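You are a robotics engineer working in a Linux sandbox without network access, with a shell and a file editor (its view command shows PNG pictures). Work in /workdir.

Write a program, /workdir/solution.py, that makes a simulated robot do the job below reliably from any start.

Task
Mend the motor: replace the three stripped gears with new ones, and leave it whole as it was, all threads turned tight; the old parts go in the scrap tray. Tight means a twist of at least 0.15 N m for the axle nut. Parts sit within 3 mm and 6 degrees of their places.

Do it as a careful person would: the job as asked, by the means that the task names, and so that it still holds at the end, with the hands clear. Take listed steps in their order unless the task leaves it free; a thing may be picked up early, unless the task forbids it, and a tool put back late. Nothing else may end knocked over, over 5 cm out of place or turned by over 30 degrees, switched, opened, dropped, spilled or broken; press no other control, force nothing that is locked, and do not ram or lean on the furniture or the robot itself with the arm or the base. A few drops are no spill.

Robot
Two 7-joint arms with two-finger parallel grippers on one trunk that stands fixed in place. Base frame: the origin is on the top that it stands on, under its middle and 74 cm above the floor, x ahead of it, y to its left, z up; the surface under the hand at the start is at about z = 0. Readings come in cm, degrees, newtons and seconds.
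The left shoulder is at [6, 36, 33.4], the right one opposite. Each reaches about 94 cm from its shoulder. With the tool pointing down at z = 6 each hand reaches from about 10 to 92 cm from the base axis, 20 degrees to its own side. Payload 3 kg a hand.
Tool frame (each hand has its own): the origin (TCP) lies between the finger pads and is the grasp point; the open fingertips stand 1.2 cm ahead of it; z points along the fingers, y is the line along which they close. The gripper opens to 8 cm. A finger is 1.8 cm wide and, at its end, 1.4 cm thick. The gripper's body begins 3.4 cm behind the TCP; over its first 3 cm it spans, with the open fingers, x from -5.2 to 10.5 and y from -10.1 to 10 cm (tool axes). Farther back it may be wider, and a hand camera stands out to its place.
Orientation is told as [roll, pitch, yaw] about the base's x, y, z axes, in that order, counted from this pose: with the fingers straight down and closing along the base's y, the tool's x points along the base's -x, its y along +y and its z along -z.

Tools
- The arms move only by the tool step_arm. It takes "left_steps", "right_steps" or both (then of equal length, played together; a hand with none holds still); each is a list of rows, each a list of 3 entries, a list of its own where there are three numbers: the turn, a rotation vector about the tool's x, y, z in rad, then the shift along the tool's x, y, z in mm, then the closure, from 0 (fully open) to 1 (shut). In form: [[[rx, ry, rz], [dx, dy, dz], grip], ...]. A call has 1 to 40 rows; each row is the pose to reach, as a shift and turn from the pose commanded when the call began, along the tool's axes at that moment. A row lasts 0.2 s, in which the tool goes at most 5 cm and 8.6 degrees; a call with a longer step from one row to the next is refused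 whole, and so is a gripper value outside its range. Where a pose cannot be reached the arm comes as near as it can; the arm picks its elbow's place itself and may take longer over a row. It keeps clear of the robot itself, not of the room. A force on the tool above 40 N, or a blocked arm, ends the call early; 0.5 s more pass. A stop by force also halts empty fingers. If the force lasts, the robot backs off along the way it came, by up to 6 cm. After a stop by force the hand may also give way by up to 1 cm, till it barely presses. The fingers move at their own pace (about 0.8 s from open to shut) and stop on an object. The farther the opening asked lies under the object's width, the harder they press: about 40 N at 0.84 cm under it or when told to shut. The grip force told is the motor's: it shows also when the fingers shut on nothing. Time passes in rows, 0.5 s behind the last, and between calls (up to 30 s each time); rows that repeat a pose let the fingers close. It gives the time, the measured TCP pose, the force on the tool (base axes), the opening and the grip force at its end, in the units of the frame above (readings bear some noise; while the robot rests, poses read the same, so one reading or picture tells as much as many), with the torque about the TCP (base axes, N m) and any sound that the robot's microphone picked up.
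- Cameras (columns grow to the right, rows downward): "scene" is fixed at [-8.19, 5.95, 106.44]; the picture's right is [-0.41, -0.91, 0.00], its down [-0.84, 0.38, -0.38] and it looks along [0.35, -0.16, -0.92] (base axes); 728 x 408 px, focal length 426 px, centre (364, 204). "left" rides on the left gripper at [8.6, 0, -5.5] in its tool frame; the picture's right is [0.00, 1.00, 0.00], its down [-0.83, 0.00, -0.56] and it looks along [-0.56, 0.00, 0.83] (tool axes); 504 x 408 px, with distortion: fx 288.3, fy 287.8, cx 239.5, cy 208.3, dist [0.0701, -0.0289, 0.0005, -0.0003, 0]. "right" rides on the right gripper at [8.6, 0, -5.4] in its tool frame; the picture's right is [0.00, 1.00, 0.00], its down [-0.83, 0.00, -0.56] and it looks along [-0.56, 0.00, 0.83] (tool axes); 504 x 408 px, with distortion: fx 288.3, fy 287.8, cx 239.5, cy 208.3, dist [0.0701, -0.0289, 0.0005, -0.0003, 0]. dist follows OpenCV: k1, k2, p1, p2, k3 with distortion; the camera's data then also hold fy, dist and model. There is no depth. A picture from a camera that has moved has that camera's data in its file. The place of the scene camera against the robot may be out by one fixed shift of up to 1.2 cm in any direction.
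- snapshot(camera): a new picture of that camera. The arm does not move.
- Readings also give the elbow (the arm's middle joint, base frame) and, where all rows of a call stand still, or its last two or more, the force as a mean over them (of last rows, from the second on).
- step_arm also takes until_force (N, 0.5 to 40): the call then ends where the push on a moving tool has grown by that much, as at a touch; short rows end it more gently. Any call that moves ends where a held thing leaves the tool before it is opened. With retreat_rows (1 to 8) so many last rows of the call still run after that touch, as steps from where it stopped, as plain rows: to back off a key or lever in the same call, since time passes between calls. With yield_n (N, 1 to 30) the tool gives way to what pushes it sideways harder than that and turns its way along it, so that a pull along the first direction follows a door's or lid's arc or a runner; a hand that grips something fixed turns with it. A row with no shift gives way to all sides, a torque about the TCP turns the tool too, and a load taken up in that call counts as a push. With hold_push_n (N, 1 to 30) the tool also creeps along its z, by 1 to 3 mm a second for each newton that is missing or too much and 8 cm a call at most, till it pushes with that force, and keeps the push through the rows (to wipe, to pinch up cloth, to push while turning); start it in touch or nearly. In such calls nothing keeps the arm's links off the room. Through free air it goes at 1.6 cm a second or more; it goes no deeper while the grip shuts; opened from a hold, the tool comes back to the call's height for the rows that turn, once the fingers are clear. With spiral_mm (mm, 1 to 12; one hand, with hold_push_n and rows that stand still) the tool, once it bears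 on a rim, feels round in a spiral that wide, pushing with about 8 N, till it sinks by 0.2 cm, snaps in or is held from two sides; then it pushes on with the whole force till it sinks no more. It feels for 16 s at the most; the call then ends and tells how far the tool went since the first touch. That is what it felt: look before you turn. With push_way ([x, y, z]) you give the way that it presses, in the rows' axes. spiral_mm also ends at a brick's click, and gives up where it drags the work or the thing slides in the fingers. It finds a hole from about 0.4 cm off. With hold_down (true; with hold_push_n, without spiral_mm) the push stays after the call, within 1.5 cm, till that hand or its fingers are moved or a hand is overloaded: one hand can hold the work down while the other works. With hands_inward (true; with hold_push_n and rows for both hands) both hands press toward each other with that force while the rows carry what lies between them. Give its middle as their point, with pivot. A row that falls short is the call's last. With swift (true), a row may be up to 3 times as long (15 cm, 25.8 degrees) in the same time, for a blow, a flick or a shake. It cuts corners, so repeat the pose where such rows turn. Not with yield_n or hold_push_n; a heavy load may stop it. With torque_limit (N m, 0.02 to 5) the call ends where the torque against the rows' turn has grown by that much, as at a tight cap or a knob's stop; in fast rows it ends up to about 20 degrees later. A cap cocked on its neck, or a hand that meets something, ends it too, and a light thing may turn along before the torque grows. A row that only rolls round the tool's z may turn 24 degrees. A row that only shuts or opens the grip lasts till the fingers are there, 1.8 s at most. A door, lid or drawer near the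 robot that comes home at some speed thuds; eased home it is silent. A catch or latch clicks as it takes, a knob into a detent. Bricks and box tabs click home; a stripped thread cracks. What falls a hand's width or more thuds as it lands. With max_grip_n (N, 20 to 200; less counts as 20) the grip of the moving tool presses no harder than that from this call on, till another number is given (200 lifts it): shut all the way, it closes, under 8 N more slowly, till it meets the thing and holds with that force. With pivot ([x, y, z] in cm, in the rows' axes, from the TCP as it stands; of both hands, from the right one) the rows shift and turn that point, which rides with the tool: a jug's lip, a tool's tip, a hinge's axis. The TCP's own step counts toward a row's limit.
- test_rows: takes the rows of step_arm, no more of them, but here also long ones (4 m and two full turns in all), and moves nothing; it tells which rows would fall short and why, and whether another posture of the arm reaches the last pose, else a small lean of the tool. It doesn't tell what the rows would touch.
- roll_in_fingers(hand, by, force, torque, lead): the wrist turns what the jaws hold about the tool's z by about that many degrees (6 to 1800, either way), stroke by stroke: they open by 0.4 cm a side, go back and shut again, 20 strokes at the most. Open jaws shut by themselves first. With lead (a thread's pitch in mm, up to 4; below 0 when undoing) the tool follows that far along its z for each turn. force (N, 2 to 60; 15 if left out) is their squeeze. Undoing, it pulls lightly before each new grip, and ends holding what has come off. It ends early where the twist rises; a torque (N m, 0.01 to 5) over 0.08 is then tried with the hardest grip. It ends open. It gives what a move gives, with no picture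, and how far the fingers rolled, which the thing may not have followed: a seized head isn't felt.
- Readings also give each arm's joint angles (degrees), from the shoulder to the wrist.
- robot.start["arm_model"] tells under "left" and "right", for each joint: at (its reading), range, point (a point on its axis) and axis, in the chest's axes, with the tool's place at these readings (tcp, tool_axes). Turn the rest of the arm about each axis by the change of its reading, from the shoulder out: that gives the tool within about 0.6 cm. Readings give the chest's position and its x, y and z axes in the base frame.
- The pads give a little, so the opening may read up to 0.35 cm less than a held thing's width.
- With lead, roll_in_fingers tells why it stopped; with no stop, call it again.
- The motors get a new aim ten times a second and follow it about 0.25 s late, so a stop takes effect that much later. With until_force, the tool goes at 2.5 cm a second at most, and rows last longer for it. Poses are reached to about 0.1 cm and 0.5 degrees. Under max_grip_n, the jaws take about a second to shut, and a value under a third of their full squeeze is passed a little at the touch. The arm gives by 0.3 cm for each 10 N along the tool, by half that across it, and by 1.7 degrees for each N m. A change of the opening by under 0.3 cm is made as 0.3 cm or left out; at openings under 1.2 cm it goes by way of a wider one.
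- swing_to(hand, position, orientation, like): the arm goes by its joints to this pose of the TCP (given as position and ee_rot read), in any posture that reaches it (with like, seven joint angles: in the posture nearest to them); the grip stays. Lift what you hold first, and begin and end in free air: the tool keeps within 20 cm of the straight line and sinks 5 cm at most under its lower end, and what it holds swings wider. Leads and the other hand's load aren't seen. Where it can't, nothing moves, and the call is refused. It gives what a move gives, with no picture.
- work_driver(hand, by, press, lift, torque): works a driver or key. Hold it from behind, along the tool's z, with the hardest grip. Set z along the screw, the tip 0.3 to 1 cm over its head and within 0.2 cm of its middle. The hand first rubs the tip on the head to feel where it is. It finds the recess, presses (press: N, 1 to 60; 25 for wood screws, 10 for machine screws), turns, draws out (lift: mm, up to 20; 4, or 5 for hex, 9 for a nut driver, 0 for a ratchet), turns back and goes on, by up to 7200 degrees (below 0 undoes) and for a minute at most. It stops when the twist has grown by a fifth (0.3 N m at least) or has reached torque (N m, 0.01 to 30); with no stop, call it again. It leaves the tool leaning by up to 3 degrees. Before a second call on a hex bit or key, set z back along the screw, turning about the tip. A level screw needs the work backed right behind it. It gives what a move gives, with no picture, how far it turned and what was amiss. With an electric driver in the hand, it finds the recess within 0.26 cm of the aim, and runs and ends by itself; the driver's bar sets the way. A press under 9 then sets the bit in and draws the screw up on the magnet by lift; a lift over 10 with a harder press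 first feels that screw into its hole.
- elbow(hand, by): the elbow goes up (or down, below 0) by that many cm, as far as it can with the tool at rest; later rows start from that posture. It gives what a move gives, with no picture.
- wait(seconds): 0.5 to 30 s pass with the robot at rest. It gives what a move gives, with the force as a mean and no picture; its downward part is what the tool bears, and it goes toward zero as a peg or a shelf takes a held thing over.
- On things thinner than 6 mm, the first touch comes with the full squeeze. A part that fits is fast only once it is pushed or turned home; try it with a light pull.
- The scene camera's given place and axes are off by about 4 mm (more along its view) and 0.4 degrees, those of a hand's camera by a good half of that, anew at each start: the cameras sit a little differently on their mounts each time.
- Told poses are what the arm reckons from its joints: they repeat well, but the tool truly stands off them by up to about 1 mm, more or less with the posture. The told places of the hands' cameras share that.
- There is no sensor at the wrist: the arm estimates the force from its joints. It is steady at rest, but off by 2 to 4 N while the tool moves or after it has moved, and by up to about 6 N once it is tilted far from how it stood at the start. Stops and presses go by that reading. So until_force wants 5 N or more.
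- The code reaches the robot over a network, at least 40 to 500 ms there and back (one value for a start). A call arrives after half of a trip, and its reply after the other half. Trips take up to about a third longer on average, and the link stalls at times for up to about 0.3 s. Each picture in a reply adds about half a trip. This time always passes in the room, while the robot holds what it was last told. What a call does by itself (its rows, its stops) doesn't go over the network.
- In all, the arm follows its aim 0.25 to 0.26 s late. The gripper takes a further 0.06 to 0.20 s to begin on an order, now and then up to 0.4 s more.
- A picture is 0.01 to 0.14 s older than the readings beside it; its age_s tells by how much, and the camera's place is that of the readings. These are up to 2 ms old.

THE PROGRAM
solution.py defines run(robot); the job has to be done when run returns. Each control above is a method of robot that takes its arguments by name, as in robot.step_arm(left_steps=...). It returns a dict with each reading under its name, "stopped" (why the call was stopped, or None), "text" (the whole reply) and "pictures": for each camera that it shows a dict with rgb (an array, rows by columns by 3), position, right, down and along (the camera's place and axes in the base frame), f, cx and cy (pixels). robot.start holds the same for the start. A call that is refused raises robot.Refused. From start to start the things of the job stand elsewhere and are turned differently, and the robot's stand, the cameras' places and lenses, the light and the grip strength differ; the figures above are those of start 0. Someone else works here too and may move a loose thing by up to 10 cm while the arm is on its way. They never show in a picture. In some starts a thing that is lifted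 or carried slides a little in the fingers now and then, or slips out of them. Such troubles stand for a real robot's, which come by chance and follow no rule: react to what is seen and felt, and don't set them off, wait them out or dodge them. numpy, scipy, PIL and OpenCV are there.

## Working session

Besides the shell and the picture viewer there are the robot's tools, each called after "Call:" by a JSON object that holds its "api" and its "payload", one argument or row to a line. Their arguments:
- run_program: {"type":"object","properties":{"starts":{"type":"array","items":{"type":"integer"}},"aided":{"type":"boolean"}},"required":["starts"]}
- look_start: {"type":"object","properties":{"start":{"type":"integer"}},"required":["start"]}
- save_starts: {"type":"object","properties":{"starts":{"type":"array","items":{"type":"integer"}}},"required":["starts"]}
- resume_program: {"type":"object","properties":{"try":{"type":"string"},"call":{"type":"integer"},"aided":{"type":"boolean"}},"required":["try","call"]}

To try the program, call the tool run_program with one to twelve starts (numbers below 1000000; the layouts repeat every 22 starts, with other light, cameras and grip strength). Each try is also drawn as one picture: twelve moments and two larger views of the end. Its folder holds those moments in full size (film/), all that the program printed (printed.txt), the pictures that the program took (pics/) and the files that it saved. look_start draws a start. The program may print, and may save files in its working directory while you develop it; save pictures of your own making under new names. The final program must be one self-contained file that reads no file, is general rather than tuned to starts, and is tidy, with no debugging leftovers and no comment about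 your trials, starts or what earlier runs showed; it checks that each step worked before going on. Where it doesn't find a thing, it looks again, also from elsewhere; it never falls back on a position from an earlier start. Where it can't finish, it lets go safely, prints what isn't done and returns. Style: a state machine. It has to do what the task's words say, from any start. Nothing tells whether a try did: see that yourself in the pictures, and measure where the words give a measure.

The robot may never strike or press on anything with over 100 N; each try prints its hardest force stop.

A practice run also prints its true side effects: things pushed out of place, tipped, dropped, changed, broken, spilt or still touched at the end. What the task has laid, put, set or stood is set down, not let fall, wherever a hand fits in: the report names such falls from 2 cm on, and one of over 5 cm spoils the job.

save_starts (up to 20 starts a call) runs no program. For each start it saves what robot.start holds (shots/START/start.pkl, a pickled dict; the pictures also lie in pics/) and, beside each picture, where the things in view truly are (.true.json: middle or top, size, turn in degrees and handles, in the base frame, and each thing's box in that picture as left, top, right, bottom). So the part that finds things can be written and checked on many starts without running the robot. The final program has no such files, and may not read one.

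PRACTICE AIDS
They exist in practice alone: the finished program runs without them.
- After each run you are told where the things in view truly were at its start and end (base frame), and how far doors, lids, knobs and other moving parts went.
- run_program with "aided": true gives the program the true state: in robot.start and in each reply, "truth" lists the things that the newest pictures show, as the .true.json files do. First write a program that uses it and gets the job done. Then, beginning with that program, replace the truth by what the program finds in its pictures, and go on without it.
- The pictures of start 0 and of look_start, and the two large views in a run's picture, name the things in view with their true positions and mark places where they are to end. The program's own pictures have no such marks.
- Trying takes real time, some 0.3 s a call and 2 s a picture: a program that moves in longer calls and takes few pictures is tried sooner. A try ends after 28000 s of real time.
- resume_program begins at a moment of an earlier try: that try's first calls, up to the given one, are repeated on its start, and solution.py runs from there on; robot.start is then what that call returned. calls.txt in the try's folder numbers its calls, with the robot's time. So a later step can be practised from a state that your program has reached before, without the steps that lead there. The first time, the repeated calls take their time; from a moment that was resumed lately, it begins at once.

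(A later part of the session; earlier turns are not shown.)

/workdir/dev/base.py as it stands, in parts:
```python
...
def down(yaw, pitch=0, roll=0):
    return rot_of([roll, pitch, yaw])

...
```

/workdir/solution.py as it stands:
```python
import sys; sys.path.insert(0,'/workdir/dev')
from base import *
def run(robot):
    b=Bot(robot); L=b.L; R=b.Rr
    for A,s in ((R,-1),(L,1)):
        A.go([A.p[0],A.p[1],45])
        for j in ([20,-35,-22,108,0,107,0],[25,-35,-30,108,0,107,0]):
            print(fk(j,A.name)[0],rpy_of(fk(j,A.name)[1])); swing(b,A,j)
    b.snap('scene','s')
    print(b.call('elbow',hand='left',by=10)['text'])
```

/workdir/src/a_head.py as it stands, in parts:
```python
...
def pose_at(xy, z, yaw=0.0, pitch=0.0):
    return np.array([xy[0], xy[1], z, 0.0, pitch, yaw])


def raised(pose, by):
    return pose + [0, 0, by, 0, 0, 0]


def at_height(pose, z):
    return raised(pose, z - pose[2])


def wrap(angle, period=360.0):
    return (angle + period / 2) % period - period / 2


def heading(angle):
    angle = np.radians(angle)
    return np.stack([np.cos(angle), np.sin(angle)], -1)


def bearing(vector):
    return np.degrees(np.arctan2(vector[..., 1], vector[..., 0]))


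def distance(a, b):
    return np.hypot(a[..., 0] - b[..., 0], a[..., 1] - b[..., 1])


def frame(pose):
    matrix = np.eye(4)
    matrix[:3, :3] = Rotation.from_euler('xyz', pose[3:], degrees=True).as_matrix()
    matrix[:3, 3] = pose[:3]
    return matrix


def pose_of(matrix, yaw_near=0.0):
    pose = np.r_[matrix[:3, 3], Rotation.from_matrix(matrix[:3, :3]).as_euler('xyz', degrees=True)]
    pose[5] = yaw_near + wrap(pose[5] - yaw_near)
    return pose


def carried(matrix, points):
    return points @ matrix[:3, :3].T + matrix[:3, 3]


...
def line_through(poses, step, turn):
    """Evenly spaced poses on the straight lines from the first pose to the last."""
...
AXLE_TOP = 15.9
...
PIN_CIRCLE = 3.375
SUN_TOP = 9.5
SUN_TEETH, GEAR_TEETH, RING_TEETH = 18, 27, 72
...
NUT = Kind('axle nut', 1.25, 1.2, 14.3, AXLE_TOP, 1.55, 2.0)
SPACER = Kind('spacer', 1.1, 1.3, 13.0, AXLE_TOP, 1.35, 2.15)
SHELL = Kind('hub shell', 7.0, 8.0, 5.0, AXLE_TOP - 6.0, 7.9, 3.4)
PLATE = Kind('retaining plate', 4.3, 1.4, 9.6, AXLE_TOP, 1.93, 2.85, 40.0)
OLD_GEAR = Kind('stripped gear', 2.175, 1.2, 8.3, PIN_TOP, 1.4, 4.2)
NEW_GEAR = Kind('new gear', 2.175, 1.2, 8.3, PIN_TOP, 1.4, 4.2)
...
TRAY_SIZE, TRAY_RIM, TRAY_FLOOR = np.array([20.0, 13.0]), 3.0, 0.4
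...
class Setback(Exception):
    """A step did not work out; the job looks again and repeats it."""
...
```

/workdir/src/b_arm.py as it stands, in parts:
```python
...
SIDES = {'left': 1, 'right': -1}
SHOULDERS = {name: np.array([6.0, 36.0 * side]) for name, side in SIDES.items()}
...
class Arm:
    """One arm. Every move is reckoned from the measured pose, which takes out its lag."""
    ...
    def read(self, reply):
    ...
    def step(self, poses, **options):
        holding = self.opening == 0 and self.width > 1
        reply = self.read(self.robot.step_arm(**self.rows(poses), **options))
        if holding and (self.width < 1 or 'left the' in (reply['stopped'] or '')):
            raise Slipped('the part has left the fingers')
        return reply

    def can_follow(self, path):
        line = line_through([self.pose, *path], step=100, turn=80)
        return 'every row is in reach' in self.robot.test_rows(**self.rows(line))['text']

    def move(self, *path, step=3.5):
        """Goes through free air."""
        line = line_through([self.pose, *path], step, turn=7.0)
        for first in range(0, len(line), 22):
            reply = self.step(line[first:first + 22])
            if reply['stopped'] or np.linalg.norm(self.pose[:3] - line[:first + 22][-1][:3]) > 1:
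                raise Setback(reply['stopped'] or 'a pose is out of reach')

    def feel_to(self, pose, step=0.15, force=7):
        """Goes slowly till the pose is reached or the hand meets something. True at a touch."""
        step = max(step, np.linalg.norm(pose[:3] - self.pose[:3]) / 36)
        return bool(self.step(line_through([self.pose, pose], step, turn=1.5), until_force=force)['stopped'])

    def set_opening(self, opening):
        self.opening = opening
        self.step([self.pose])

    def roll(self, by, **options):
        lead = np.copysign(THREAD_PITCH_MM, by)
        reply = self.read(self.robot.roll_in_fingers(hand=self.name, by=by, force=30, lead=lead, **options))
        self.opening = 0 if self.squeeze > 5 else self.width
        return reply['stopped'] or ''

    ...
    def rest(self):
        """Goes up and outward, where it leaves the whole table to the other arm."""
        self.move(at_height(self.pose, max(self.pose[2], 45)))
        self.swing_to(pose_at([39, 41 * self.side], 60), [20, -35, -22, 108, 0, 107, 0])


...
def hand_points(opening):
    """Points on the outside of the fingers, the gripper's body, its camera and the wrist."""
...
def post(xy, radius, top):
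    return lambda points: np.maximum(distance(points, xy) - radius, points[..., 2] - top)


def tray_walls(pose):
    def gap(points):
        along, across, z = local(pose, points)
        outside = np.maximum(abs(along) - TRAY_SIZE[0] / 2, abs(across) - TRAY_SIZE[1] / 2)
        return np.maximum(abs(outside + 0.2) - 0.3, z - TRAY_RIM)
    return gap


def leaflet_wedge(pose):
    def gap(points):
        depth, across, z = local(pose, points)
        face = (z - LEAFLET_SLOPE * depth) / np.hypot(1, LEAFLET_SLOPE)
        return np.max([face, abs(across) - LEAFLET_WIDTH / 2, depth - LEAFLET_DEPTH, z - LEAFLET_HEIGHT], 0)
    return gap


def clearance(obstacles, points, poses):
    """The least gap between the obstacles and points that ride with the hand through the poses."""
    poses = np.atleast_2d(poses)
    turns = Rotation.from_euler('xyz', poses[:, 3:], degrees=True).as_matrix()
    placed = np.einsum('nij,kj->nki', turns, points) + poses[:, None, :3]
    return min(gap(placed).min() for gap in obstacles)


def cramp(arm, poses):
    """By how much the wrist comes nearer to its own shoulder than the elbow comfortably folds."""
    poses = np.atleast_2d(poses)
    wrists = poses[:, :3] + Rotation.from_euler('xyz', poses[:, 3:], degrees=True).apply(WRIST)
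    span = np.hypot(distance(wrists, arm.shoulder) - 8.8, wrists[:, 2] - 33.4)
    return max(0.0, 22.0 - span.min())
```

Call:
{"api": "run_program", "payload": {
  "starts": [10],
  "aided": true
}}

```text
start 10: the program ran to its end; ended at 10 s after 8 calls; force stops 0; side effects: none; picture: runs/019_start10/film.png
truly, at the start (base frame, cm): planet gear middle [20.5, -3.2, 2.9], turned -80.0 degrees; planet gear middle [21.8, -10.6, 2.9], turned -49.0 degrees; planet gear middle [23.2, -18.0, 2.9], turned -18.0 degrees; hub shell middle [15.0, 12.0, 9.0], turned -90.0 degrees; axle nut middle [15.0, 12.0, 14.9], turned -90.0 degrees; mot scrap top [25.0, 32.9, 0.4], turned -92.0 degrees; hub motor leaflet middle [43.3, 12.2, 13.3], turned -90.0 degrees; scrap tray middle [25.0, 32.9, 1.5], turned -92.0 degrees; yellow t-shirt middle [33.1, 64.1, 3.5], its own corners (two of the hem, then the upper outer ends) [[27.1, 61.7, 0.1], [32.2, 66.4, 0.1], [43.9, 63.1, 0.1], [35.5, 60.3, 0.1]], the middle of its top edge [34.7, 61.9, 7.6], 17% lying open
truly, at the end (base frame, cm): planet gear middle [20.5, -3.2, 2.9], turned -80.0 degrees; planet gear middle [21.8, -10.6, 2.9], turned -49.0 degrees; planet gear middle [23.2, -18.0, 2.9], turned -18.0 degrees; hub shell middle [15.0, 12.0, 9.0], turned -90.0 degrees; axle nut middle [15.0, 12.0, 14.9], turned -90.0 degrees; mot scrap top [25.0, 32.9, 0.4], turned -92.0 degrees
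n': [16.699854936753802, 3.6090104079264385, 0.770670547122214], 'like': [25.0, -35.0, -30.0, 108.0, 0.0, 107.0, 0.0]} [39.57, -43.87, 59.13] [16.9, 3.8, 0.6] [-0.4, -0.9, -0.4] [0.08, -0.01, -0.08] 8.0 0.0 [23.0, -34.2, -29.0, 107.9, 1.0, 107.1, -0.8]  ['head pan, tilt: [0.0, 68.6]']
## 4 5.5 step_arm {} [37.22, 41.73, 45.02] [0.0, 0.0, 0.0] [0.0, -1.7, -1.1] [0.09, -0.02, 0.03] 8.0 0.1 [-12.9, -44.3, 1.7, 140.6, 1.2, 83.6, -11.8]  ['head pan, tilt: [0.0, 68.6]']
[38.9029806  41.02881116 60.65226568] [-12.415021245947296, 1.9606085756262945, -2.1190925809716736]
## 5 7.3 swing_to {'position': [38.902980603382105, 41.02881115844944, 60.652265683722376], 'orientation': [-12.415021245947296, 1.9606085756262945, -2.1190925809716736], 'like': [20.0, -35.0, -22.0, 108.0, 0.0, 107.0, 0.0]} [38.88, 41.06, 60.64] [-12.3, 2.0, -1.9] [0.9, -2.8, -0.9] [0.15, 0.03, -0.09] 8.0 0.1 [19.8, -35.0, -21.9, 108.1, 0.0, 106.9, 0.1]  ['head pan, tilt: [0.0, 68.6]']
[39.53978856 43.8926895  59.15595261] [-16.699854936753816, 3.6090104079264385, -0.7706705471222203]
## 6 8.3 swing_to {'position': [39.53978856017616, 43.89268949816529, 59.15595261244097], 'orientation': [-16.699854936753816, 3.6090104079264385, -0.7706705471222203], 'like': [25.0, -35.0, -30.0, 108.0, 0.0, 107.0, 0.0]} [39.55, 43.84, 59.17] [-16.9, 3.8, -0.8] [1.7, -4.0, 0.7] [0.16, -0.09, 0.06] 8.0 0.0 [23.0, -34.2, -29.0, 107.9, 1.0, 107.2, -1.0]  ['head pan, tilt: [0.0, 68.6]']
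## 7 None snapshot {'camera': 'scene'}   
## 8 10.0 elbow {'by': 10} [39.53, 43.89, 59.14] [-16.8, 3.7, -0.8] [1.1, -4.1, 0.4] [0.2, 0.02, 0.08] 8.0 0.0 [-7.5, -28.4, -10.3, 107.6, 10.6, 108.6, -13.7]  ['left hand out of reach, approached as far as the arm can: row 1', 'head pan, tilt: [0.0, 68.6]']
t: 10.0
left_position: [39.53, 43.89, 59.14]
left_ee_rot: [-16.8, 3.7, -0.8]
left_force: [1.1, -4.1, 0.4]
left_torque: [0.2, 0.02, 0.08]
left_grip_width: 8.0
left_grip_force: 0.0
left_joint angles: [-7.5, -28.4, -10.3, 107.6, 10.6, 108.6, -13.7]
left_elbow: [-2.0, 36.41, 65.09]
left hand out of reach, approached as far as the arm can: row 1
right_position: [39.54, -43.88, 59.16]
right_ee_rot: [16.8, 3.7, 0.5]
right_force: [-0.5, -1.1, 0.1]
right_torque: [0.0, 0.06, -0.19]
right_grip_width: 8.0
right_grip_force: 0.0
right_joint angles: [22.9, -34.3, -28.9, 107.9, 0.9, 107.1, -0.8]
right_elbow: [-3.29, -44.29, 63.6]
chest position: [-0.0, 0.01, 33.41]
chest axes: [[1.0, 0.0, 0.0], [0.0, 1.0, 0.0], [0.0, 0.0, 1.0]]
head pan, tilt: [0.0, 68.6]
```

View /workdir/runs/019_start10/film.png

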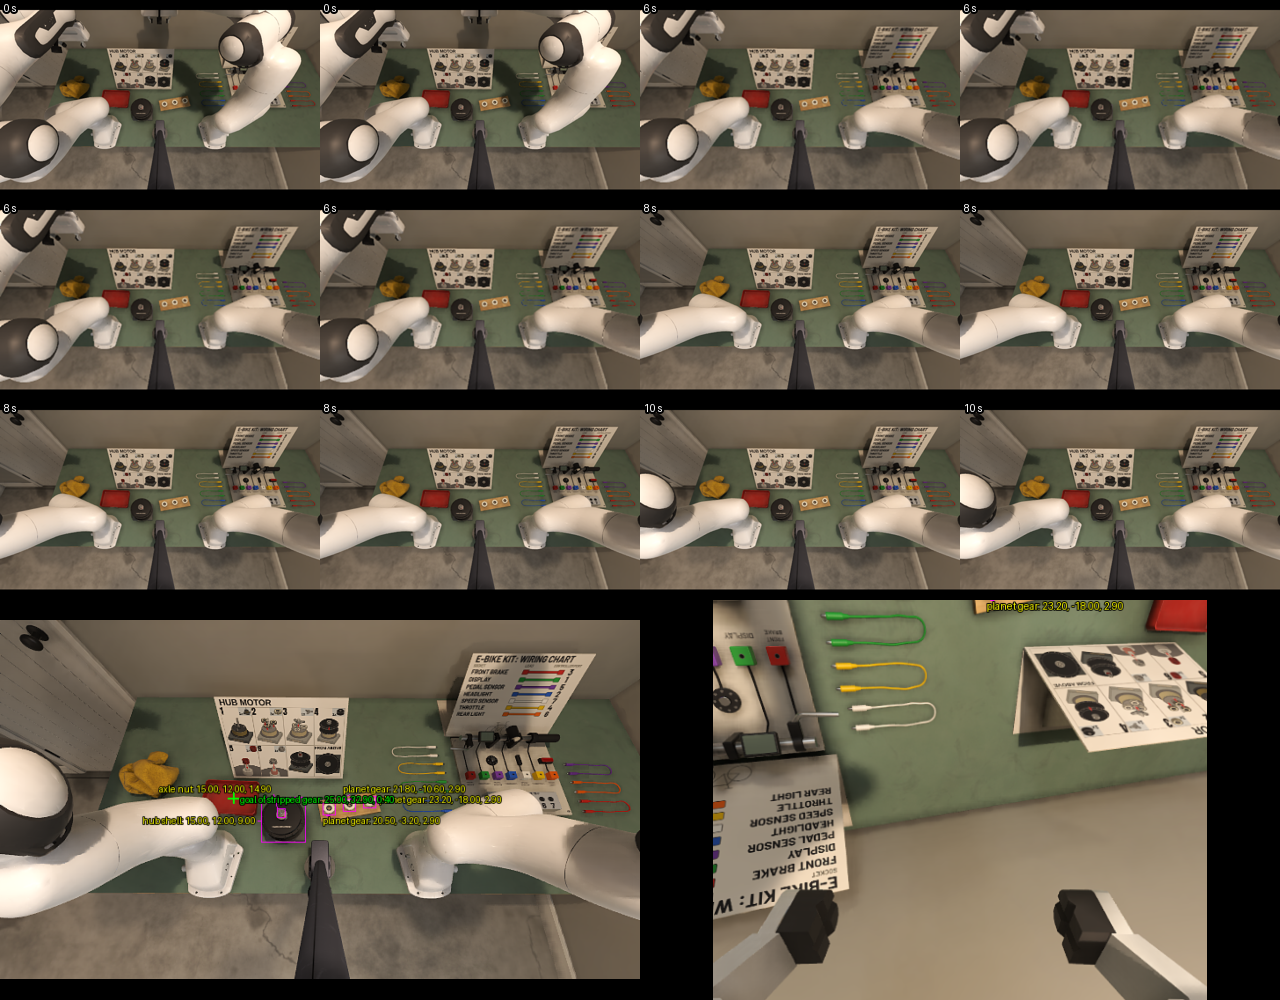

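```bash
cd /workdir; head -8 runs/019_start10/printed.txt | cut -c1-200; python - <<'E'
import pickle,numpy as np
for i in range(40):
    s=pickle.load(open(f'shots/{i}/start.pkl','rb'))
    print(i,[ (k,s[k]) for k in s if 'head' in k], s['pictures']['scene']['position'], s['chest position'])
E
```

```text
## 1 1.2 step_arm {} [60.53, 0.53, 44.96] [0.0, 0.0, 0.1] [0.4, 0.2, -0.4] [0.0, 0.14, -0.2] 8.0 0.1 [28.2, 18.6, 7.1, 76.4, -2.3, 85.1, 35.0]  ['head pan, tilt: [0.0, 68.6]']
[ 38.9029806  -41.02881116  60.65226568] [12.415021245947285, 1.9606085756262945, 2.1190925809716656]
## 2 3.5 swing_to {'position': [38.902980603382105, -41.02881115844946, 60.652265683722376], 'orientation': [12.415021245947285, 1.9606085756262945, 2.1190925809716656], 'like': [20.0, -35.0, -22.0, 1
[ 39.53978856 -43.8926895   59.15595261] [16.699854936753802, 3.6090104079264385, 0.770670547122214]
## 3 4.5 swing_to {'position': [39.53978856017616, -43.8926894981653, 59.155952612440956], 'orientation': [16.699854936753802, 3.6090104079264385, 0.770670547122214], 'like': [25.0, -35.0, -30.0, 108.
## 4 5.5 step_arm {} [37.22, 41.73, 45.02] [0.0, 0.0, 0.0] [0.0, -1.7, -1.1] [0.09, -0.02, 0.03] 8.0 0.1 [-12.9, -44.3, 1.7, 140.6, 1.2, 83.6, -11.8]  ['head pan, tilt: [0.0, 68.6]']
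[38.9029806  41.02881116 60.65226568] [-12.415021245947296, 1.9606085756262945, -2.1190925809716736]
## 5 7.3 swing_to {'position': [38.902980603382105, 41.02881115844944, 60.652265683722376], 'orientation': [-12.415021245947296, 1.9606085756262945, -2.1190925809716736], 'like': [20.0, -35.0, -22.0, 
0 [] [ -8.19   5.95 106.44] [0.0, -0.0, 33.4]
1 [] [ -6.64   3.28 101.28] [0.01, 0.01, 33.4]
2 [] [-10.46  40.82  88.14] [-0.01, 0.01, 33.42]
3 [] [-30.97  45.07  88.43] [0.01, -0.0, 33.39]
4 [] [-10.58   0.25 109.54] [0.01, 0.0, 33.41]
5 [] [ -4.98 -21.5  105.6 ] [-0.02, 0.0, 33.41]
6 [] [-32.17  60.29  45.15] [0.0, -0.01, 33.41]
7 [('head pan, tilt', [-6.5, 62.1])] [-9.01 -0.8  88.24] [0.0, 0.01, 33.39]
8 [('head pan, tilt', [-1.5, 70.7])] [-10.24  -0.15  87.29] [0.02, -0.01, 33.4]
9 [] [-39.25  49.   109.05] [-0.02, 0.01, 33.4]
10 [('head pan, tilt', [0.0, 68.6])] [-9.92 -0.   87.49] [-0.0, 0.01, 33.41]
11 [] [ -7.72  -6.26 109.88] [0.01, -0.01, 33.43]
12 [] [ -9.41  13.79 107.57] [-0.01, 0.0, 33.4]
13 [] [-45.53  62.94  94.19] [0.0, -0.0, 33.4]
14 [] [-12.03   8.81 109.16] [0.01, -0.0, 33.4]
15 [('head pan, tilt', [-8.9, 70.7])] [-10.3   -0.89  87.29] [-0.01, -0.02, 33.39]
16 [] [-23.48  27.84  90.36] [-0.0, -0.0, 33.39]
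17 [] [ -8.53 -10.68 111.52] [-0.02, -0.01, 33.4]
18 [('head pan, tilt', [-8.0, 70.2])] [-10.21  -0.82  87.33] [-0.02, -0.01, 33.4]
19 [] [ -7.9   -8.06 107.3 ] [0.02, 0.0, 33.4]
20 [('head pan, tilt', [4.5, 69.1])] [-10.01   0.47  87.44] [0.01, -0.01, 33.41]
21 [] [-13.25 -11.4  103.79] [0.01, -0.0, 33.39]
22 [('head pan, tilt', [-15.8, 69.5])] [-10.27  -1.63  87.41] [0.01, 0.02, 33.41]
23 [] [-19.96  13.49 132.4 ] [-0.0, -0.0, 33.39]
24 [] [-16.16  42.86  77.94] [-0.0, 0.0, 33.41]
25 [] [-31.    47.45  85.41] [0.01, -0.0, 33.41]
26 [('head pan, tilt', [-7.8, 66.6])] [-9.67 -0.87 87.71] [-0.02, 0.01, 33.39]
27 [] [-26.45  37.82  82.45] [0.02, 0.02, 33.4]
28 [] [ -9.08 -10.63 104.69] [-0.01, -0.01, 33.41]
29 [] [-24.13  44.63 126.76] [-0.0, -0.0, 33.39]
30 [('head pan, tilt', [13.0, 63.6])] [-9.35  1.54 88.06] [-0.01, -0.02, 33.41]
31 [] [-30.    45.39  73.61] [-0.01, 0.01, 33.4]
32 [] [-55.71 -60.89  85.89] [-0.0, -0.0, 33.4]
33 [('head pan, tilt', [11.2, 69.2])] [-10.12   1.17  87.43] [-0.01, 0.0, 33.39]
34 [] [ -9.98   3.87 108.87] [0.0, -0.01, 33.4]
35 [] [-24.83  47.69  70.05] [-0.0, -0.01, 33.4]
36 [('head pan, tilt', [-19.5, 70.3])] [-10.51  -1.95  87.32] [-0.02, -0.01, 33.39]
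37 [] [ -7.15  -5.91 106.57] [0.01, -0.01, 33.4]
38 [] [ -7.45   7.4  106.04] [0.01, -0.01, 33.4]
39 [] [ -8.02   0.97 105.04] [0.02, -0.0, 33.41]
```

```bash
cd /workdir; sed -i 's/self.swing_to(pose_at(\[39, 41 \* self.side\], 60), \[20, -35, -22, 108, 0, 107, 0\])/self.swing_to(np.array([39, 41 * self.side, 60, -12 * self.side, 0, 0]), [20, -35, -22, 108, 0, 107, 0])/' src/b_arm.py
cat > dev/stub_eyes.py <<'E'
class View:
    def __init__(self, robot, arm):
        r = robot.snapshot(camera=arm.name); self.truth = r['truth']; self.hand = arm.pose.copy()
    def things(self, name): return [t for t in self.truth if t['name'] == name]
NAMES = {'axle nut': 'axle nut', 'spacer': 'axle spacer', 'hub shell': 'hub shell', 'retaining plate': 'retaining plate', 'stripped gear': 'stripped gear', 'new gear': 'planet gear'}
def true_poses(view, kind):
    out = []
    for t in view.things(NAMES[kind.name]):
        c = np.array(t['centre'], float); yaw = t['yaw']
        if kind is PLATE: c[:2] -= 0.92 * heading(yaw - 90); yaw -= 90
        out.append(np.array([c[0], c[1], c[2] - kind.height / 2, t['tilt'] if t['tilt'] > 8 else 0, 0, yaw]))
    return out
def find_parts(view, kind): return true_poses(view, kind)
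def measure(view, kind, guess, reach=2.0):
    c = [p for p in true_poses(view, kind) if np.linalg.norm(p[:3] - guess[:3]) < reach]
    return min(c, key=lambda p: np.linalg.norm(p[:3] - guess[:3])) if c else None
def find_tray(view):
    for t in view.things('scrap tray'): return pose_at(t['centre'], 0, t['yaw'])
def find_leaflet(view):
    for t in view.things('hub motor leaflet'): return pose_at(np.array(t['centre'][:2]) - 9.65 * heading(t['yaw'] + 90), 0, t['yaw'] + 90)
def bench_room(view, motor):
    def room(xy):
        d = xy[..., 1] - motor[1]
        return np.min([abs(d) - 22, 72 - xy[..., 0], xy[..., 0] - 33, np.hypot(np.maximum(np.where(d > 0, 42 - d, d + 41), 0), np.maximum(xy[..., 0] - np.where(d > 0, 45, 51), 0)), 60 - abs(d)], 0)
    return room
E
cat > src/d_job.py <<'E'
# ---------------------------------------------------------------- the job

CRUISE = AXLE_TOP + 3.3      # height of the TCP that clears the axle with a small part in hand
LOOKOUT = 34.0               # height of the TCP for a wide view
TOOTH = 360 / GEAR_TEETH
PERIODS = {NUT: 60, SPACER: 360, SHELL: 360, PLATE: 120, OLD_GEAR: TOOTH, NEW_GEAR: TOOTH}


@dataclass(eq=False)
class Part:
    kind: Kind
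    pin: int = None             # which of the three pins a gear belongs on
    home: np.ndarray = None     # its pose in the motor
    pose: np.ndarray = None     # where it was last known to be
    in_motor: bool = True


def grip_pose(kind, pose, yaw, lean):
    """The hand's pose on an upright part."""
    height = kind.grip_height + (0 if kind.lean else 0.25 * np.sin(np.radians(lean)))
    return pose_at(pose[:2] + (0.12 * heading(yaw) if kind.lean else 0), pose[2] + height, yaw, lean)


class Job:
    """A state machine: each state is a method that returns the next one."""

    def __init__(self, robot):
        self.robot = robot
        self.arms = {name: Arm(robot, name) for name in SIDES}
        self.arm = self.arms['left']
        self.nut, self.spacer, self.shell, self.plate = (Part(k) for k in (NUT, SPACER, SHELL, PLATE))
        self.old = [Part(OLD_GEAR, pin) for pin in range(3)]
        self.new = [Part(NEW_GEAR, pin, in_motor=False) for pin in range(3)]
        covers = [self.nut, self.spacer, self.shell, self.plate]
        self.parts = covers + self.old + self.new
        self.moves = ([(part, self.set_aside) for part in covers] + [(part, self.scrap) for part in self.old]
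                      + [(part, self.fit) for part in self.new + covers[::-1]])
        self.axle = self.leaflet = self.tray = self.held = None
        self.setbacks = 0

    def run(self):
        state = self.survey
        while state:
            print('STATE', state.__name__, self.moves[0][0].kind.name if self.moves else '')
            try:
                state = state()
            except Setback as setback:
                print(f'{state.__name__}: {setback}')
                self.setbacks += 1
                if self.setbacks > 4: return
                if isinstance(setback, Slipped): self.held = None
                state = self.recover

    @property
    def part(self):
        return self.moves[0][0]

    def look(self):
        return View(self.robot, self.arm)

    # ------------------------------------------------ getting about

    def obstacles(self, but=None):
        things = [post([2, 0], 6, 12), post([-1, 0], 3, 90), *[post(xy, 9, 45) for xy in SHOULDERS.values()],
                  lambda points: points[..., 2] + 1]
        if self.leaflet is not None:
            things.append(leaflet_wedge(self.leaflet))
        if self.tray is not None:
            things.append(tray_walls(self.tray))
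        if self.axle is not None:
            things += [post(self.axle, 7, 11.2 if self.shell.in_motor else SUN_TOP), post(self.axle, 1.7, AXLE_TOP)]
        return things + [post(part.pose, part.kind.radius, part.pose[2] + part.kind.height) for part in self.parts
                         if part is not but and part.pose is not None and not part.in_motor]

    def outline(self, opening=None):
        """Points on the hand and on what it holds."""
        points = hand_points(self.arm.width if opening is None else opening)
        if self.held is None:
            return points
        rim = np.c_[self.part.kind.radius * heading(np.arange(0, 360, 30)), np.zeros(12)]
        return np.vstack([points, carried(self.held, rim)])

    def routes(self, goal):
        """Clear ways to a pose, the best first: up, across by one corner at most, and down."""
        start, points = self.arm.pose, self.outline()
        obstacles = self.obstacles(but=self.part if self.moves else None)
        wanted = min(2.0, clearance(obstacles, points, [start, goal]) - 0.1)
        middle = (start + goal) / 2
        across = heading(bearing(goal - start) + 90) * min(1.0, distance(start, goal) / 30)
        found = []
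        for height in max(start[2], goal[2]) + np.array([0, 3, 6, 9, 12, 16, 20, 26]):
            for aside in (0, 4, -4, 8, -8, 13, -13):
                corner = at_height(middle + np.r_[aside * across, 0, 0, 0, 0], height)
                path = [at_height(start, height), corner, at_height(goal, height), goal]
                line = line_through([start, *path], step=1.5, turn=8)
                if clearance(obstacles, points, line) >= wanted:
                    found.append((height + 0.3 * abs(aside) + 3 * cramp(self.arm, line), path))
        return [path for _, path in sorted(found, key=lambda route: route[0])]

    def travel(self, choices, step=3.5):
        """Goes to the first of the (pose, pose beyond) pairs that can be reached; returns the latter."""
        for pose, beyond in choices:
            for path in self.routes(pose)[:3]:
                if self.arm.can_follow([*path, beyond]):
                    self.arm.move(*path, step=step)
                    return beyond
        raise Setback('no way leads there')

    def look_from(self, xy, yaw, z=LOOKOUT):
        poses = [pose_at(xy, z, turned) for turned in self.arm.yaws(np.array(xy), yaw)]
        self.travel([(pose, pose) for pose in poses])
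        return self.look()

    def ranked(self, poses, points, above):
        """The poses with enough room for the hand, the most comfortable first."""
        obstacles = self.obstacles(but=self.part)
        costs = []
        for pose in poses:
            line = [raised(pose, by) for by in np.linspace(0, above, 4)]
            room = clearance(obstacles, points, line)
            twist = abs(pose[5] - bearing(pose[:2] - self.arm.shoulder) + 45 * self.arm.side)
            if room > 0.3:
                costs.append((4 * max(0, 2.5 - room) + 2 * cramp(self.arm, line) + twist / 120 + abs(pose[4]) / 8, pose))
        return [pose for _, pose in sorted(costs, key=lambda entry: entry[0])]

    def motor_grips(self, part):
        """The hand's poses on a part that sits in the motor, the best first."""
        kind, home = part.kind, part.home
        if part.pin is not None:
            wishes = [bearing(home[:2] - self.axle) + off for off in (0, 10, -10, 20, -20)]
        elif kind is PLATE:
            wishes = sorted(wrap(home[5] + 60 + np.array([0, 120, 240])), key=abs)
        else:
            wishes = -self.arm.side * np.array([120, 150, 180, 90])
        return [grip_pose(kind, home, yaw, kind.lean) for wish in wishes for yaw in self.arm.yaws(home, wish)]

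    def bench_grips(self, part, leans):
        kind, pose = part.kind, part.pose
        if kind is PLATE:
            yaws = self.arm.yaws(pose, pose[5] + 60, 120)
        elif kind is SHELL:
            yaws = self.arm.yaws(pose, pose[5] + self.motor_grips(part)[0][5] - part.home[5], 360)
        else:
            yaws = self.arm.yaws(pose, pose[5], 60 if kind is NUT else 15)
        poses = [grip_pose(kind, pose, yaw, lean) for lean in leans for yaw in yaws]
        return self.ranked(poses, hand_points(kind.width + 1.4), above=6)

    # ------------------------------------------------ states

    def survey(self):
        self.arms['right'].rest()
        self.arm.move(at_height(self.arm.pose, LOOKOUT + 4))
        self.arm.move(pose_at([36, 0], LOOKOUT + 4, -60), pose_at([24, 0], LOOKOUT, -180))
        view = self.look()
        self.axle = find_parts(view, SHELL)[0][:2]
        self.tray = find_tray(view)
        for part, pose in zip(self.new, sorted(find_parts(view, NEW_GEAR), key=lambda p: distance(p, self.axle))):
            part.pose = pose
        if distance(self.axle, SHOULDERS['left']) < 31:
            self.arm.move(pose_at([40, 10], LOOKOUT + 4, 0))
            self.arm.rest()
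            self.arm = self.arms['right']
            self.arm.move(pose_at([40, -20], LOOKOUT + 8, 0), pose_at([36, 0], LOOKOUT + 4, 0))
        side = self.arm.side
        self.leaflet = find_leaflet(self.look_from(self.axle + [9, 0], 0))
        self.room = bench_room(self.look_from(self.axle + [32, 36 * side], 0), self.axle)
        view = self.look_from(self.axle, -120 * side, CRUISE + 1)
        self.shell.home = measure(view, SHELL, pose_at(self.axle, SHELL.seat))
        self.axle = self.shell.home[:2]
        for part in (self.nut, self.spacer):
            part.home = pose_at(self.axle, part.kind.seat)
        return self.next_move

    def next_move(self):
        if not self.moves:
            return self.finish
        if self.part.in_motor:
            return self.reach_into_motor
        return self.reach_for_loose_part

    def inspect_gearing(self):
        view = self.look_from(self.axle + [2, 0], 180, CRUISE + 1)
        self.plate.home = measure(view, PLATE, pose_at(self.axle, PLATE.seat))
        for old, new in zip(self.old, self.new):
            pin = self.axle + PIN_CIRCLE * heading(self.plate.home[5] + 120 * old.pin)
            old.home = new.home = pose_at(pin, OLD_GEAR.seat, measure(view, OLD_GEAR, pose_at(pin, OLD_GEAR.seat))[5])
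        return self.next_move

    def reach_into_motor(self):
        part = self.part
        if part.home is None:
            return self.inspect_gearing
        self.arm.opening = part.kind.width + (0.9 if part.kind is PLATE else 1.2)
        self.grip = self.travel([(at_height(grip, CRUISE), grip) for grip in self.motor_grips(part)])
        self.look()
        part.pose = part.home
        return self.grasp

    def reach_for_loose_part(self):
        part, kind = self.part, self.part.kind
        self.arm.opening = kind.width + 1.4
        if part.pose is None:
            return self.search
        grips = self.bench_grips(part, [kind.lean])[:10] + ([] if kind.lean else self.bench_grips(part, [15, 30])[:6])
        grip = self.travel([(raised(grip, 6), grip) for grip in grips])
        seen = measure(self.look(), kind, part.pose, reach=12)
        if seen is None:
            part.pose = None
            return self.search
        moved = distance(seen, part.pose) > 1.5 or abs(wrap(seen[5] - part.pose[5], PERIODS[kind])) > 8
        part.pose = seen
        if moved:
            print('MOVED', seen)
            return self.reach_for_loose_part
        self.grip = grip_pose(kind, seen, grip[5], grip[4])
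        return self.grasp

    def search(self):
        for xy, yaw in (([24, self.axle[1]], 180), ([24, self.axle[1]], 0), (self.axle + [32, 36 * self.arm.side], 0), (self.axle + [12, -20], 180), (self.axle + [25, 20], 180)):
            view = self.look_from(xy, yaw)
            known = [p.pose for p in self.parts if p.kind is self.part.kind and p is not self.part and p.pose is not None]
            for pose in find_parts(view, self.part.kind):
                if all(distance(pose, k) > 1.5 for k in known):
                    print('FOUND', pose)
                    self.part.pose = pose
                    self.part.in_motor = False
                    return self.reach_for_loose_part
        raise Setback('not found')

    def grasp(self):
        arm, part = self.arm, self.part
        arm.move(raised(self.grip, 2.2), step=1.5)
        if arm.feel_to(self.grip, step=0.3) and arm.pose[2] > self.grip[2] + 0.25:
            raise Setback('the fingers met something')
        if part.kind is NUT and part.in_motor:
            return self.unscrew
        arm.set_opening(0)
        if abs(arm.width - part.kind.width) > 0.3:
            raise Setback('the fingers did not close on the part')
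        return self.lift

    def unscrew(self):
        for _ in range(6):
            if 'come off' in self.arm.roll(-1080):
                self.part.pose = pose_at(self.axle, self.arm.pose[2] - NUT.grip_height)
                return self.lift
        raise Setback('the nut does not come off')

    def lift(self):
        arm, part = self.arm, self.part
        self.held = np.linalg.inv(frame(arm.pose)) @ frame(part.pose)
        clear = AXLE_TOP + 1.5 - part.pose[2] if part.in_motor else 5
        part.in_motor = False
        arm.move(raised(arm.pose, 2.5), step=0.5)
        arm.move(raised(arm.pose, max(clear - 2.5, 0.5)), step=1.5)
        self.measure_held()
        if self.moves[0][1] == self.fit and abs(arm.pose[4] - part.kind.lean) > 5:
            return self.set_aside
        return self.moves[0][1]

    def measure_held(self):
        hand = frame(self.arm.pose)
        guess = pose_of(hand @ self.held)
        seen = measure(self.look(), self.part.kind, guess)
        if seen is None:
            raise Setback('the part is not seen in the fingers')
        self.held = np.linalg.inv(hand) @ frame(seen)

    def hand_for(self, pose, yaw_near):
        """The hand's pose that puts the held part at a pose."""
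        return pose_of(frame(pose) @ np.linalg.inv(self.held), yaw_near)

    def hand_with_yaw(self, xy, z, yaw, period=None):
        """The hand's pose, at or near a yaw, that holds the part level at a place."""
        part_yaw = yaw + pose_of(self.held)[5]
        return self.hand_for(pose_at(xy, z, part_yaw), yaw)

    def put_down(self, pose):
        self.arm.move(raised(pose, 1.0), step=1.5)
        for _ in range(3):
            self.arm.feel_to(raised(pose, -0.5), step=0.12, force=6)
            if self.arm.pose[2] < pose[2] + 0.3:
                break
        else:
            raise Setback('something lies in the way')
        self.let_go()

    def let_go(self, rise=6.0):
        arm, part = self.arm, self.part
        part.pose = pose_of(frame(arm.pose) @ self.held)
        self.held = None
        arm.set_opening(part.kind.width + (0.9 if part.kind is PLATE else 1.2))
        arm.move(raised(arm.pose, rise), step=1.5)

    def set_aside(self):
        arm, part, kind = self.arm, self.part, self.part.kind
        grid = np.stack(np.meshgrid(np.arange(30, 66, 2.0), self.axle[1] + np.arange(-60, 61, 2.0)), -1).reshape(-1, 2)
        room = self.room(grid) - kind.radius
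        for other in self.parts:
            if other is not part and other.pose is not None and not other.in_motor:
                room = np.minimum(room, distance(grid, other.pose) - other.kind.radius - kind.radius)
        reach = distance(grid, arm.shoulder)
        cost = distance(grid, self.axle) + 4 * np.maximum(0, 7 - room) + 3 * np.maximum(0, 36 - reach) + np.maximum(0, reach - 55)
        choices = []
        for spot in [grid[i] for i in np.argsort(cost) if room[i] > 2][:40:2]:
            poses = [self.hand_with_yaw(spot, 0, yaw) for yaw in arm.yaws(spot, 0, 15)]
            choices += [(raised(pose, 6), pose) for pose in self.ranked(poses, self.outline(kind.width + 1.4), 6)[:1]
                        if clearance([leaflet_wedge(self.leaflet)], self.outline(), pose) > 4]
        self.put_down(self.travel(choices, step=2.5))
        self.look()
        if self.moves[0][1] == self.set_aside:
            self.moves.pop(0)
        return self.next_move

    def scrap(self):
        arm = self.arm
        for attempt in range(3):
            choices = []
            spots = [self.tray[:2] + a * heading(self.tray[5]) + b * heading(self.tray[5] + 90)
                     for a in np.linspace(-6.6, 6.6, 7) for b in (-3.1, 0, 3.1)]
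            spots = [s for s in spots if all(distance(s, o.pose) > 4.6 for o in self.old if o is not self.part and o.pose is not None)]
            poses = []
            for spot in sorted(spots, key=lambda s: -distance(s, arm.shoulder))[:5]:
                for yaw in arm.yaws(spot, 0, 15):
                    for lean in (0, 12, 24):
                        part_pose = pose_at(spot, TRAY_FLOOR + OLD_GEAR.radius * np.sin(np.radians(lean)), yaw, lean)
                        turn = frame(pose_at([0, 0], 0, pose_of(self.held)[5]))
                        poses.append(pose_of(frame(part_pose) @ turn @ np.linalg.inv(self.held), yaw))
            poses = self.ranked(poses, hand_points(5.4), 6)
            pose = self.travel([(raised(pose, 7), pose) for pose in poses[:20]])
            tray = find_tray(self.look())
            if tray is None or distance(tray, self.tray) < 0.8:
                break
            print('TRAY MOVED', tray)
            self.tray = tray
        self.put_down(pose)
        self.look()
        self.moves.pop(0)
        return self.next_move

    def fit(self):
        arm, part, kind = self.arm, self.part, self.part.kind
        hover = AXLE_TOP + 1.5 - kind.seat
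        if kind is SHELL:
            hover += 0.3
        def target(yaw):
            if kind in (NUT, SPACER):
                return self.hand_with_yaw(part.home, kind.seat, yaw)
            natural = yaw + pose_of(self.held)[5]
            return self.hand_for(pose_at(part.home, kind.seat, natural + wrap(part.home[5] - natural, PERIODS[kind])), yaw)
        goals = [target(grip[5]) for grip in self.motor_grips(part)]
        goal = self.travel([(raised(goal, hover), goal) for goal in goals], step=2.5)
        self.measure_held()
        goal = target(goal[5])
        entry = raised(goal, kind.entry - kind.seat)
        arm.move(raised(entry, 1.2), step=1.5)
        arm.move(raised(entry, 0.4), step=0.4)
        if kind is NUT:
            goal = raised(entry, -0.6)
        arm.feel_to(raised(entry, -0.6), step=0.1)
        if arm.pose[2] > entry[2] - 0.35:
            print('SPIRAL')
            arm.step([arm.pose] * 3, hold_push_n=8, spiral_mm=4)
        if kind is NUT:
            return self.screw_on
        arm.feel_to(pose_at(arm.pose, goal[2] - 0.1, goal[5], goal[4]), step=0.2)
        print('FIT short by', arm.pose[2] - goal[2])
        if arm.pose[2] - goal[2] > 0.3 and kind is not NEW_GEAR:
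            raise Setback('it does not go home')
        self.let_go(rise=CRUISE - arm.pose[2])
        seen = measure(self.look(), kind, part.home)
        if seen is not None and seen[2] > kind.seat + 0.25:
            print('NOT SEATED', seen)
        part.in_motor = True
        self.moves.pop(0)
        return self.next_move

    def screw_on(self):
        self.held = None
        for _ in range(6):
            if 'twist' in self.arm.roll(1080, torque=0.3):
                break
        self.arm.move(at_height(self.arm.pose, CRUISE), step=1.5)
        self.look()
        self.nut.in_motor = True
        self.moves.pop(0)
        return self.next_move

    def recover(self):
        arm = self.arm
        self.look()
        if self.held is not None:
            arm.move(at_height(arm.pose, max(arm.pose[2], 26 if self.part.kind is SHELL else CRUISE)), step=1.5)
            return self.moves[0][1]
        arm.set_opening(5.4)
        arm.move(at_height(arm.pose, max(arm.pose[2], CRUISE)), step=1.5)
        if self.moves and not self.part.in_motor:
            return self.search
        return self.next_move

    def finish(self):
        self.look_from(self.axle + [9, 0], 180)
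        return None


def run(robot):
    Job(robot).run()
E
cat > dev/devwrap.py <<'E'


# ---- development wrapper
import pickle as _pk, time as _tm, sys as _sys, traceback as _tb
class _Log:
    def __init__(self, robot):
        self._r = robot; self.start = robot.start; self.Refused = robot.Refused; self.last = dict(robot.start); self.n = 0; self.k = 0
    def __getattr__(self, name):
        f = getattr(self._r, name)
        def call(**kw):
            r = f(**kw); self.n += 1
            if name == 'test_rows':
                t = r['text']
                if 'every row' not in t: print('   test:', t[:150].replace('\n', ' '))
                return r
            self.last.update(r)
            if name == 'snapshot':
                cam = kw['camera']; p = dict(r['pictures'][cam]); p['truth'] = r.get('truth'); p['cam'] = cam
                if cam != 'scene':
                    p['tcp'] = self.last[cam + '_position']; p['ee'] = self.last[cam + '_ee_rot']; p['width'] = self.last[cam + '_grip_width']; p['squeeze'] = self.last[cam + '_grip_force']
                fr = _sys._getframe(1); names = []
                while fr is not None:
                    names.append(fr.f_code.co_name); job = fr.f_locals.get('self') if fr.f_code.co_name == 'run' and 'self' in fr.f_locals else None
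                    if job is not None: break
                    fr = fr.f_back
                p['state'] = names[-2] if len(names) > 1 else ''
                p['part'] = job.moves[0][0].kind.name if job is not None and job.moves else ''
                tag = f"s{self.k:03d}_{p['state']}_{p['part'].split(' ')[0]}"; self.k += 1
                rgb = p.pop('rgb'); _pk.dump(p, open(tag + '.pkl', 'wb')); cv2.imwrite(tag + '.png', rgb[..., ::-1])
                print('   pic', tag, f'(call {self.n})')
                return r
            hand = kw.get('hand') or ('left' if 'left_steps' in kw else 'right' if 'right_steps' in kw else None)
            msg = ' '.join(str(r[hand + '_' + k]).replace(' ', '') for k in ('position', 'ee_rot', 'force', 'grip_width', 'joint angles')) if hand else ''
            std = ('t:', 'chest', 'taken', 'head pan', 'stopped') + tuple(h + k for h in ('left', 'right') for k in ('_position', '_ee_rot', '_force:', '_mean', '_torque', '_grip_', '_joint', '_elbow', ' joints allow'))
            extra = [l for l in r['text'].split('\n') if not l.startswith(std)]
            stop = (r['stopped'] or '').replace('the force on the tool changed by as much as was asked', 'touch').split('; the commanded')[0]
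            print('  #', self.n, r.get('t'), name if name != 'step_arm' else '', {k: v for k, v in kw.items() if 'steps' not in k and k not in ('hand', 'like', 'position', 'orientation')} or '', msg, 'STOP ' + stop if stop else '', extra or '')
            return r
        return call
_run = run
def run(robot):
    np.set_printoptions(precision=2, suppress=True, linewidth=200)
    t = _tm.time()
    try: _run(_Log(robot))
    except Exception: _tb.print_exc(file=_sys.stdout)
    print('real seconds', round(_tm.time() - t))
E
cat > build.sh <<'E'
#!/bin/bash
# usage: build.sh stub|dev|final
cd /workdir
case $1 in
 stub) files="src/a_head.py src/b_arm.py dev/stub_eyes.py src/d_job.py dev/devwrap.py";;
 dev) files="src/a_head.py src/b_arm.py src/c_eyes.py src/d_job.py dev/devwrap.py";;
 final) files="src/a_head.py src/b_arm.py src/c_eyes.py src/d_job.py";;
esac
python - $files <<'P'
import sys
open('/workdir/solution.py','w').write('\n\n\n'.join(open(f).read().strip('\n') for f in sys.argv[1:])+'\n')
P
python -m py_compile solution.py
E
chmod +x build.sh; ./build.sh stub
```

```text
(no output)
```

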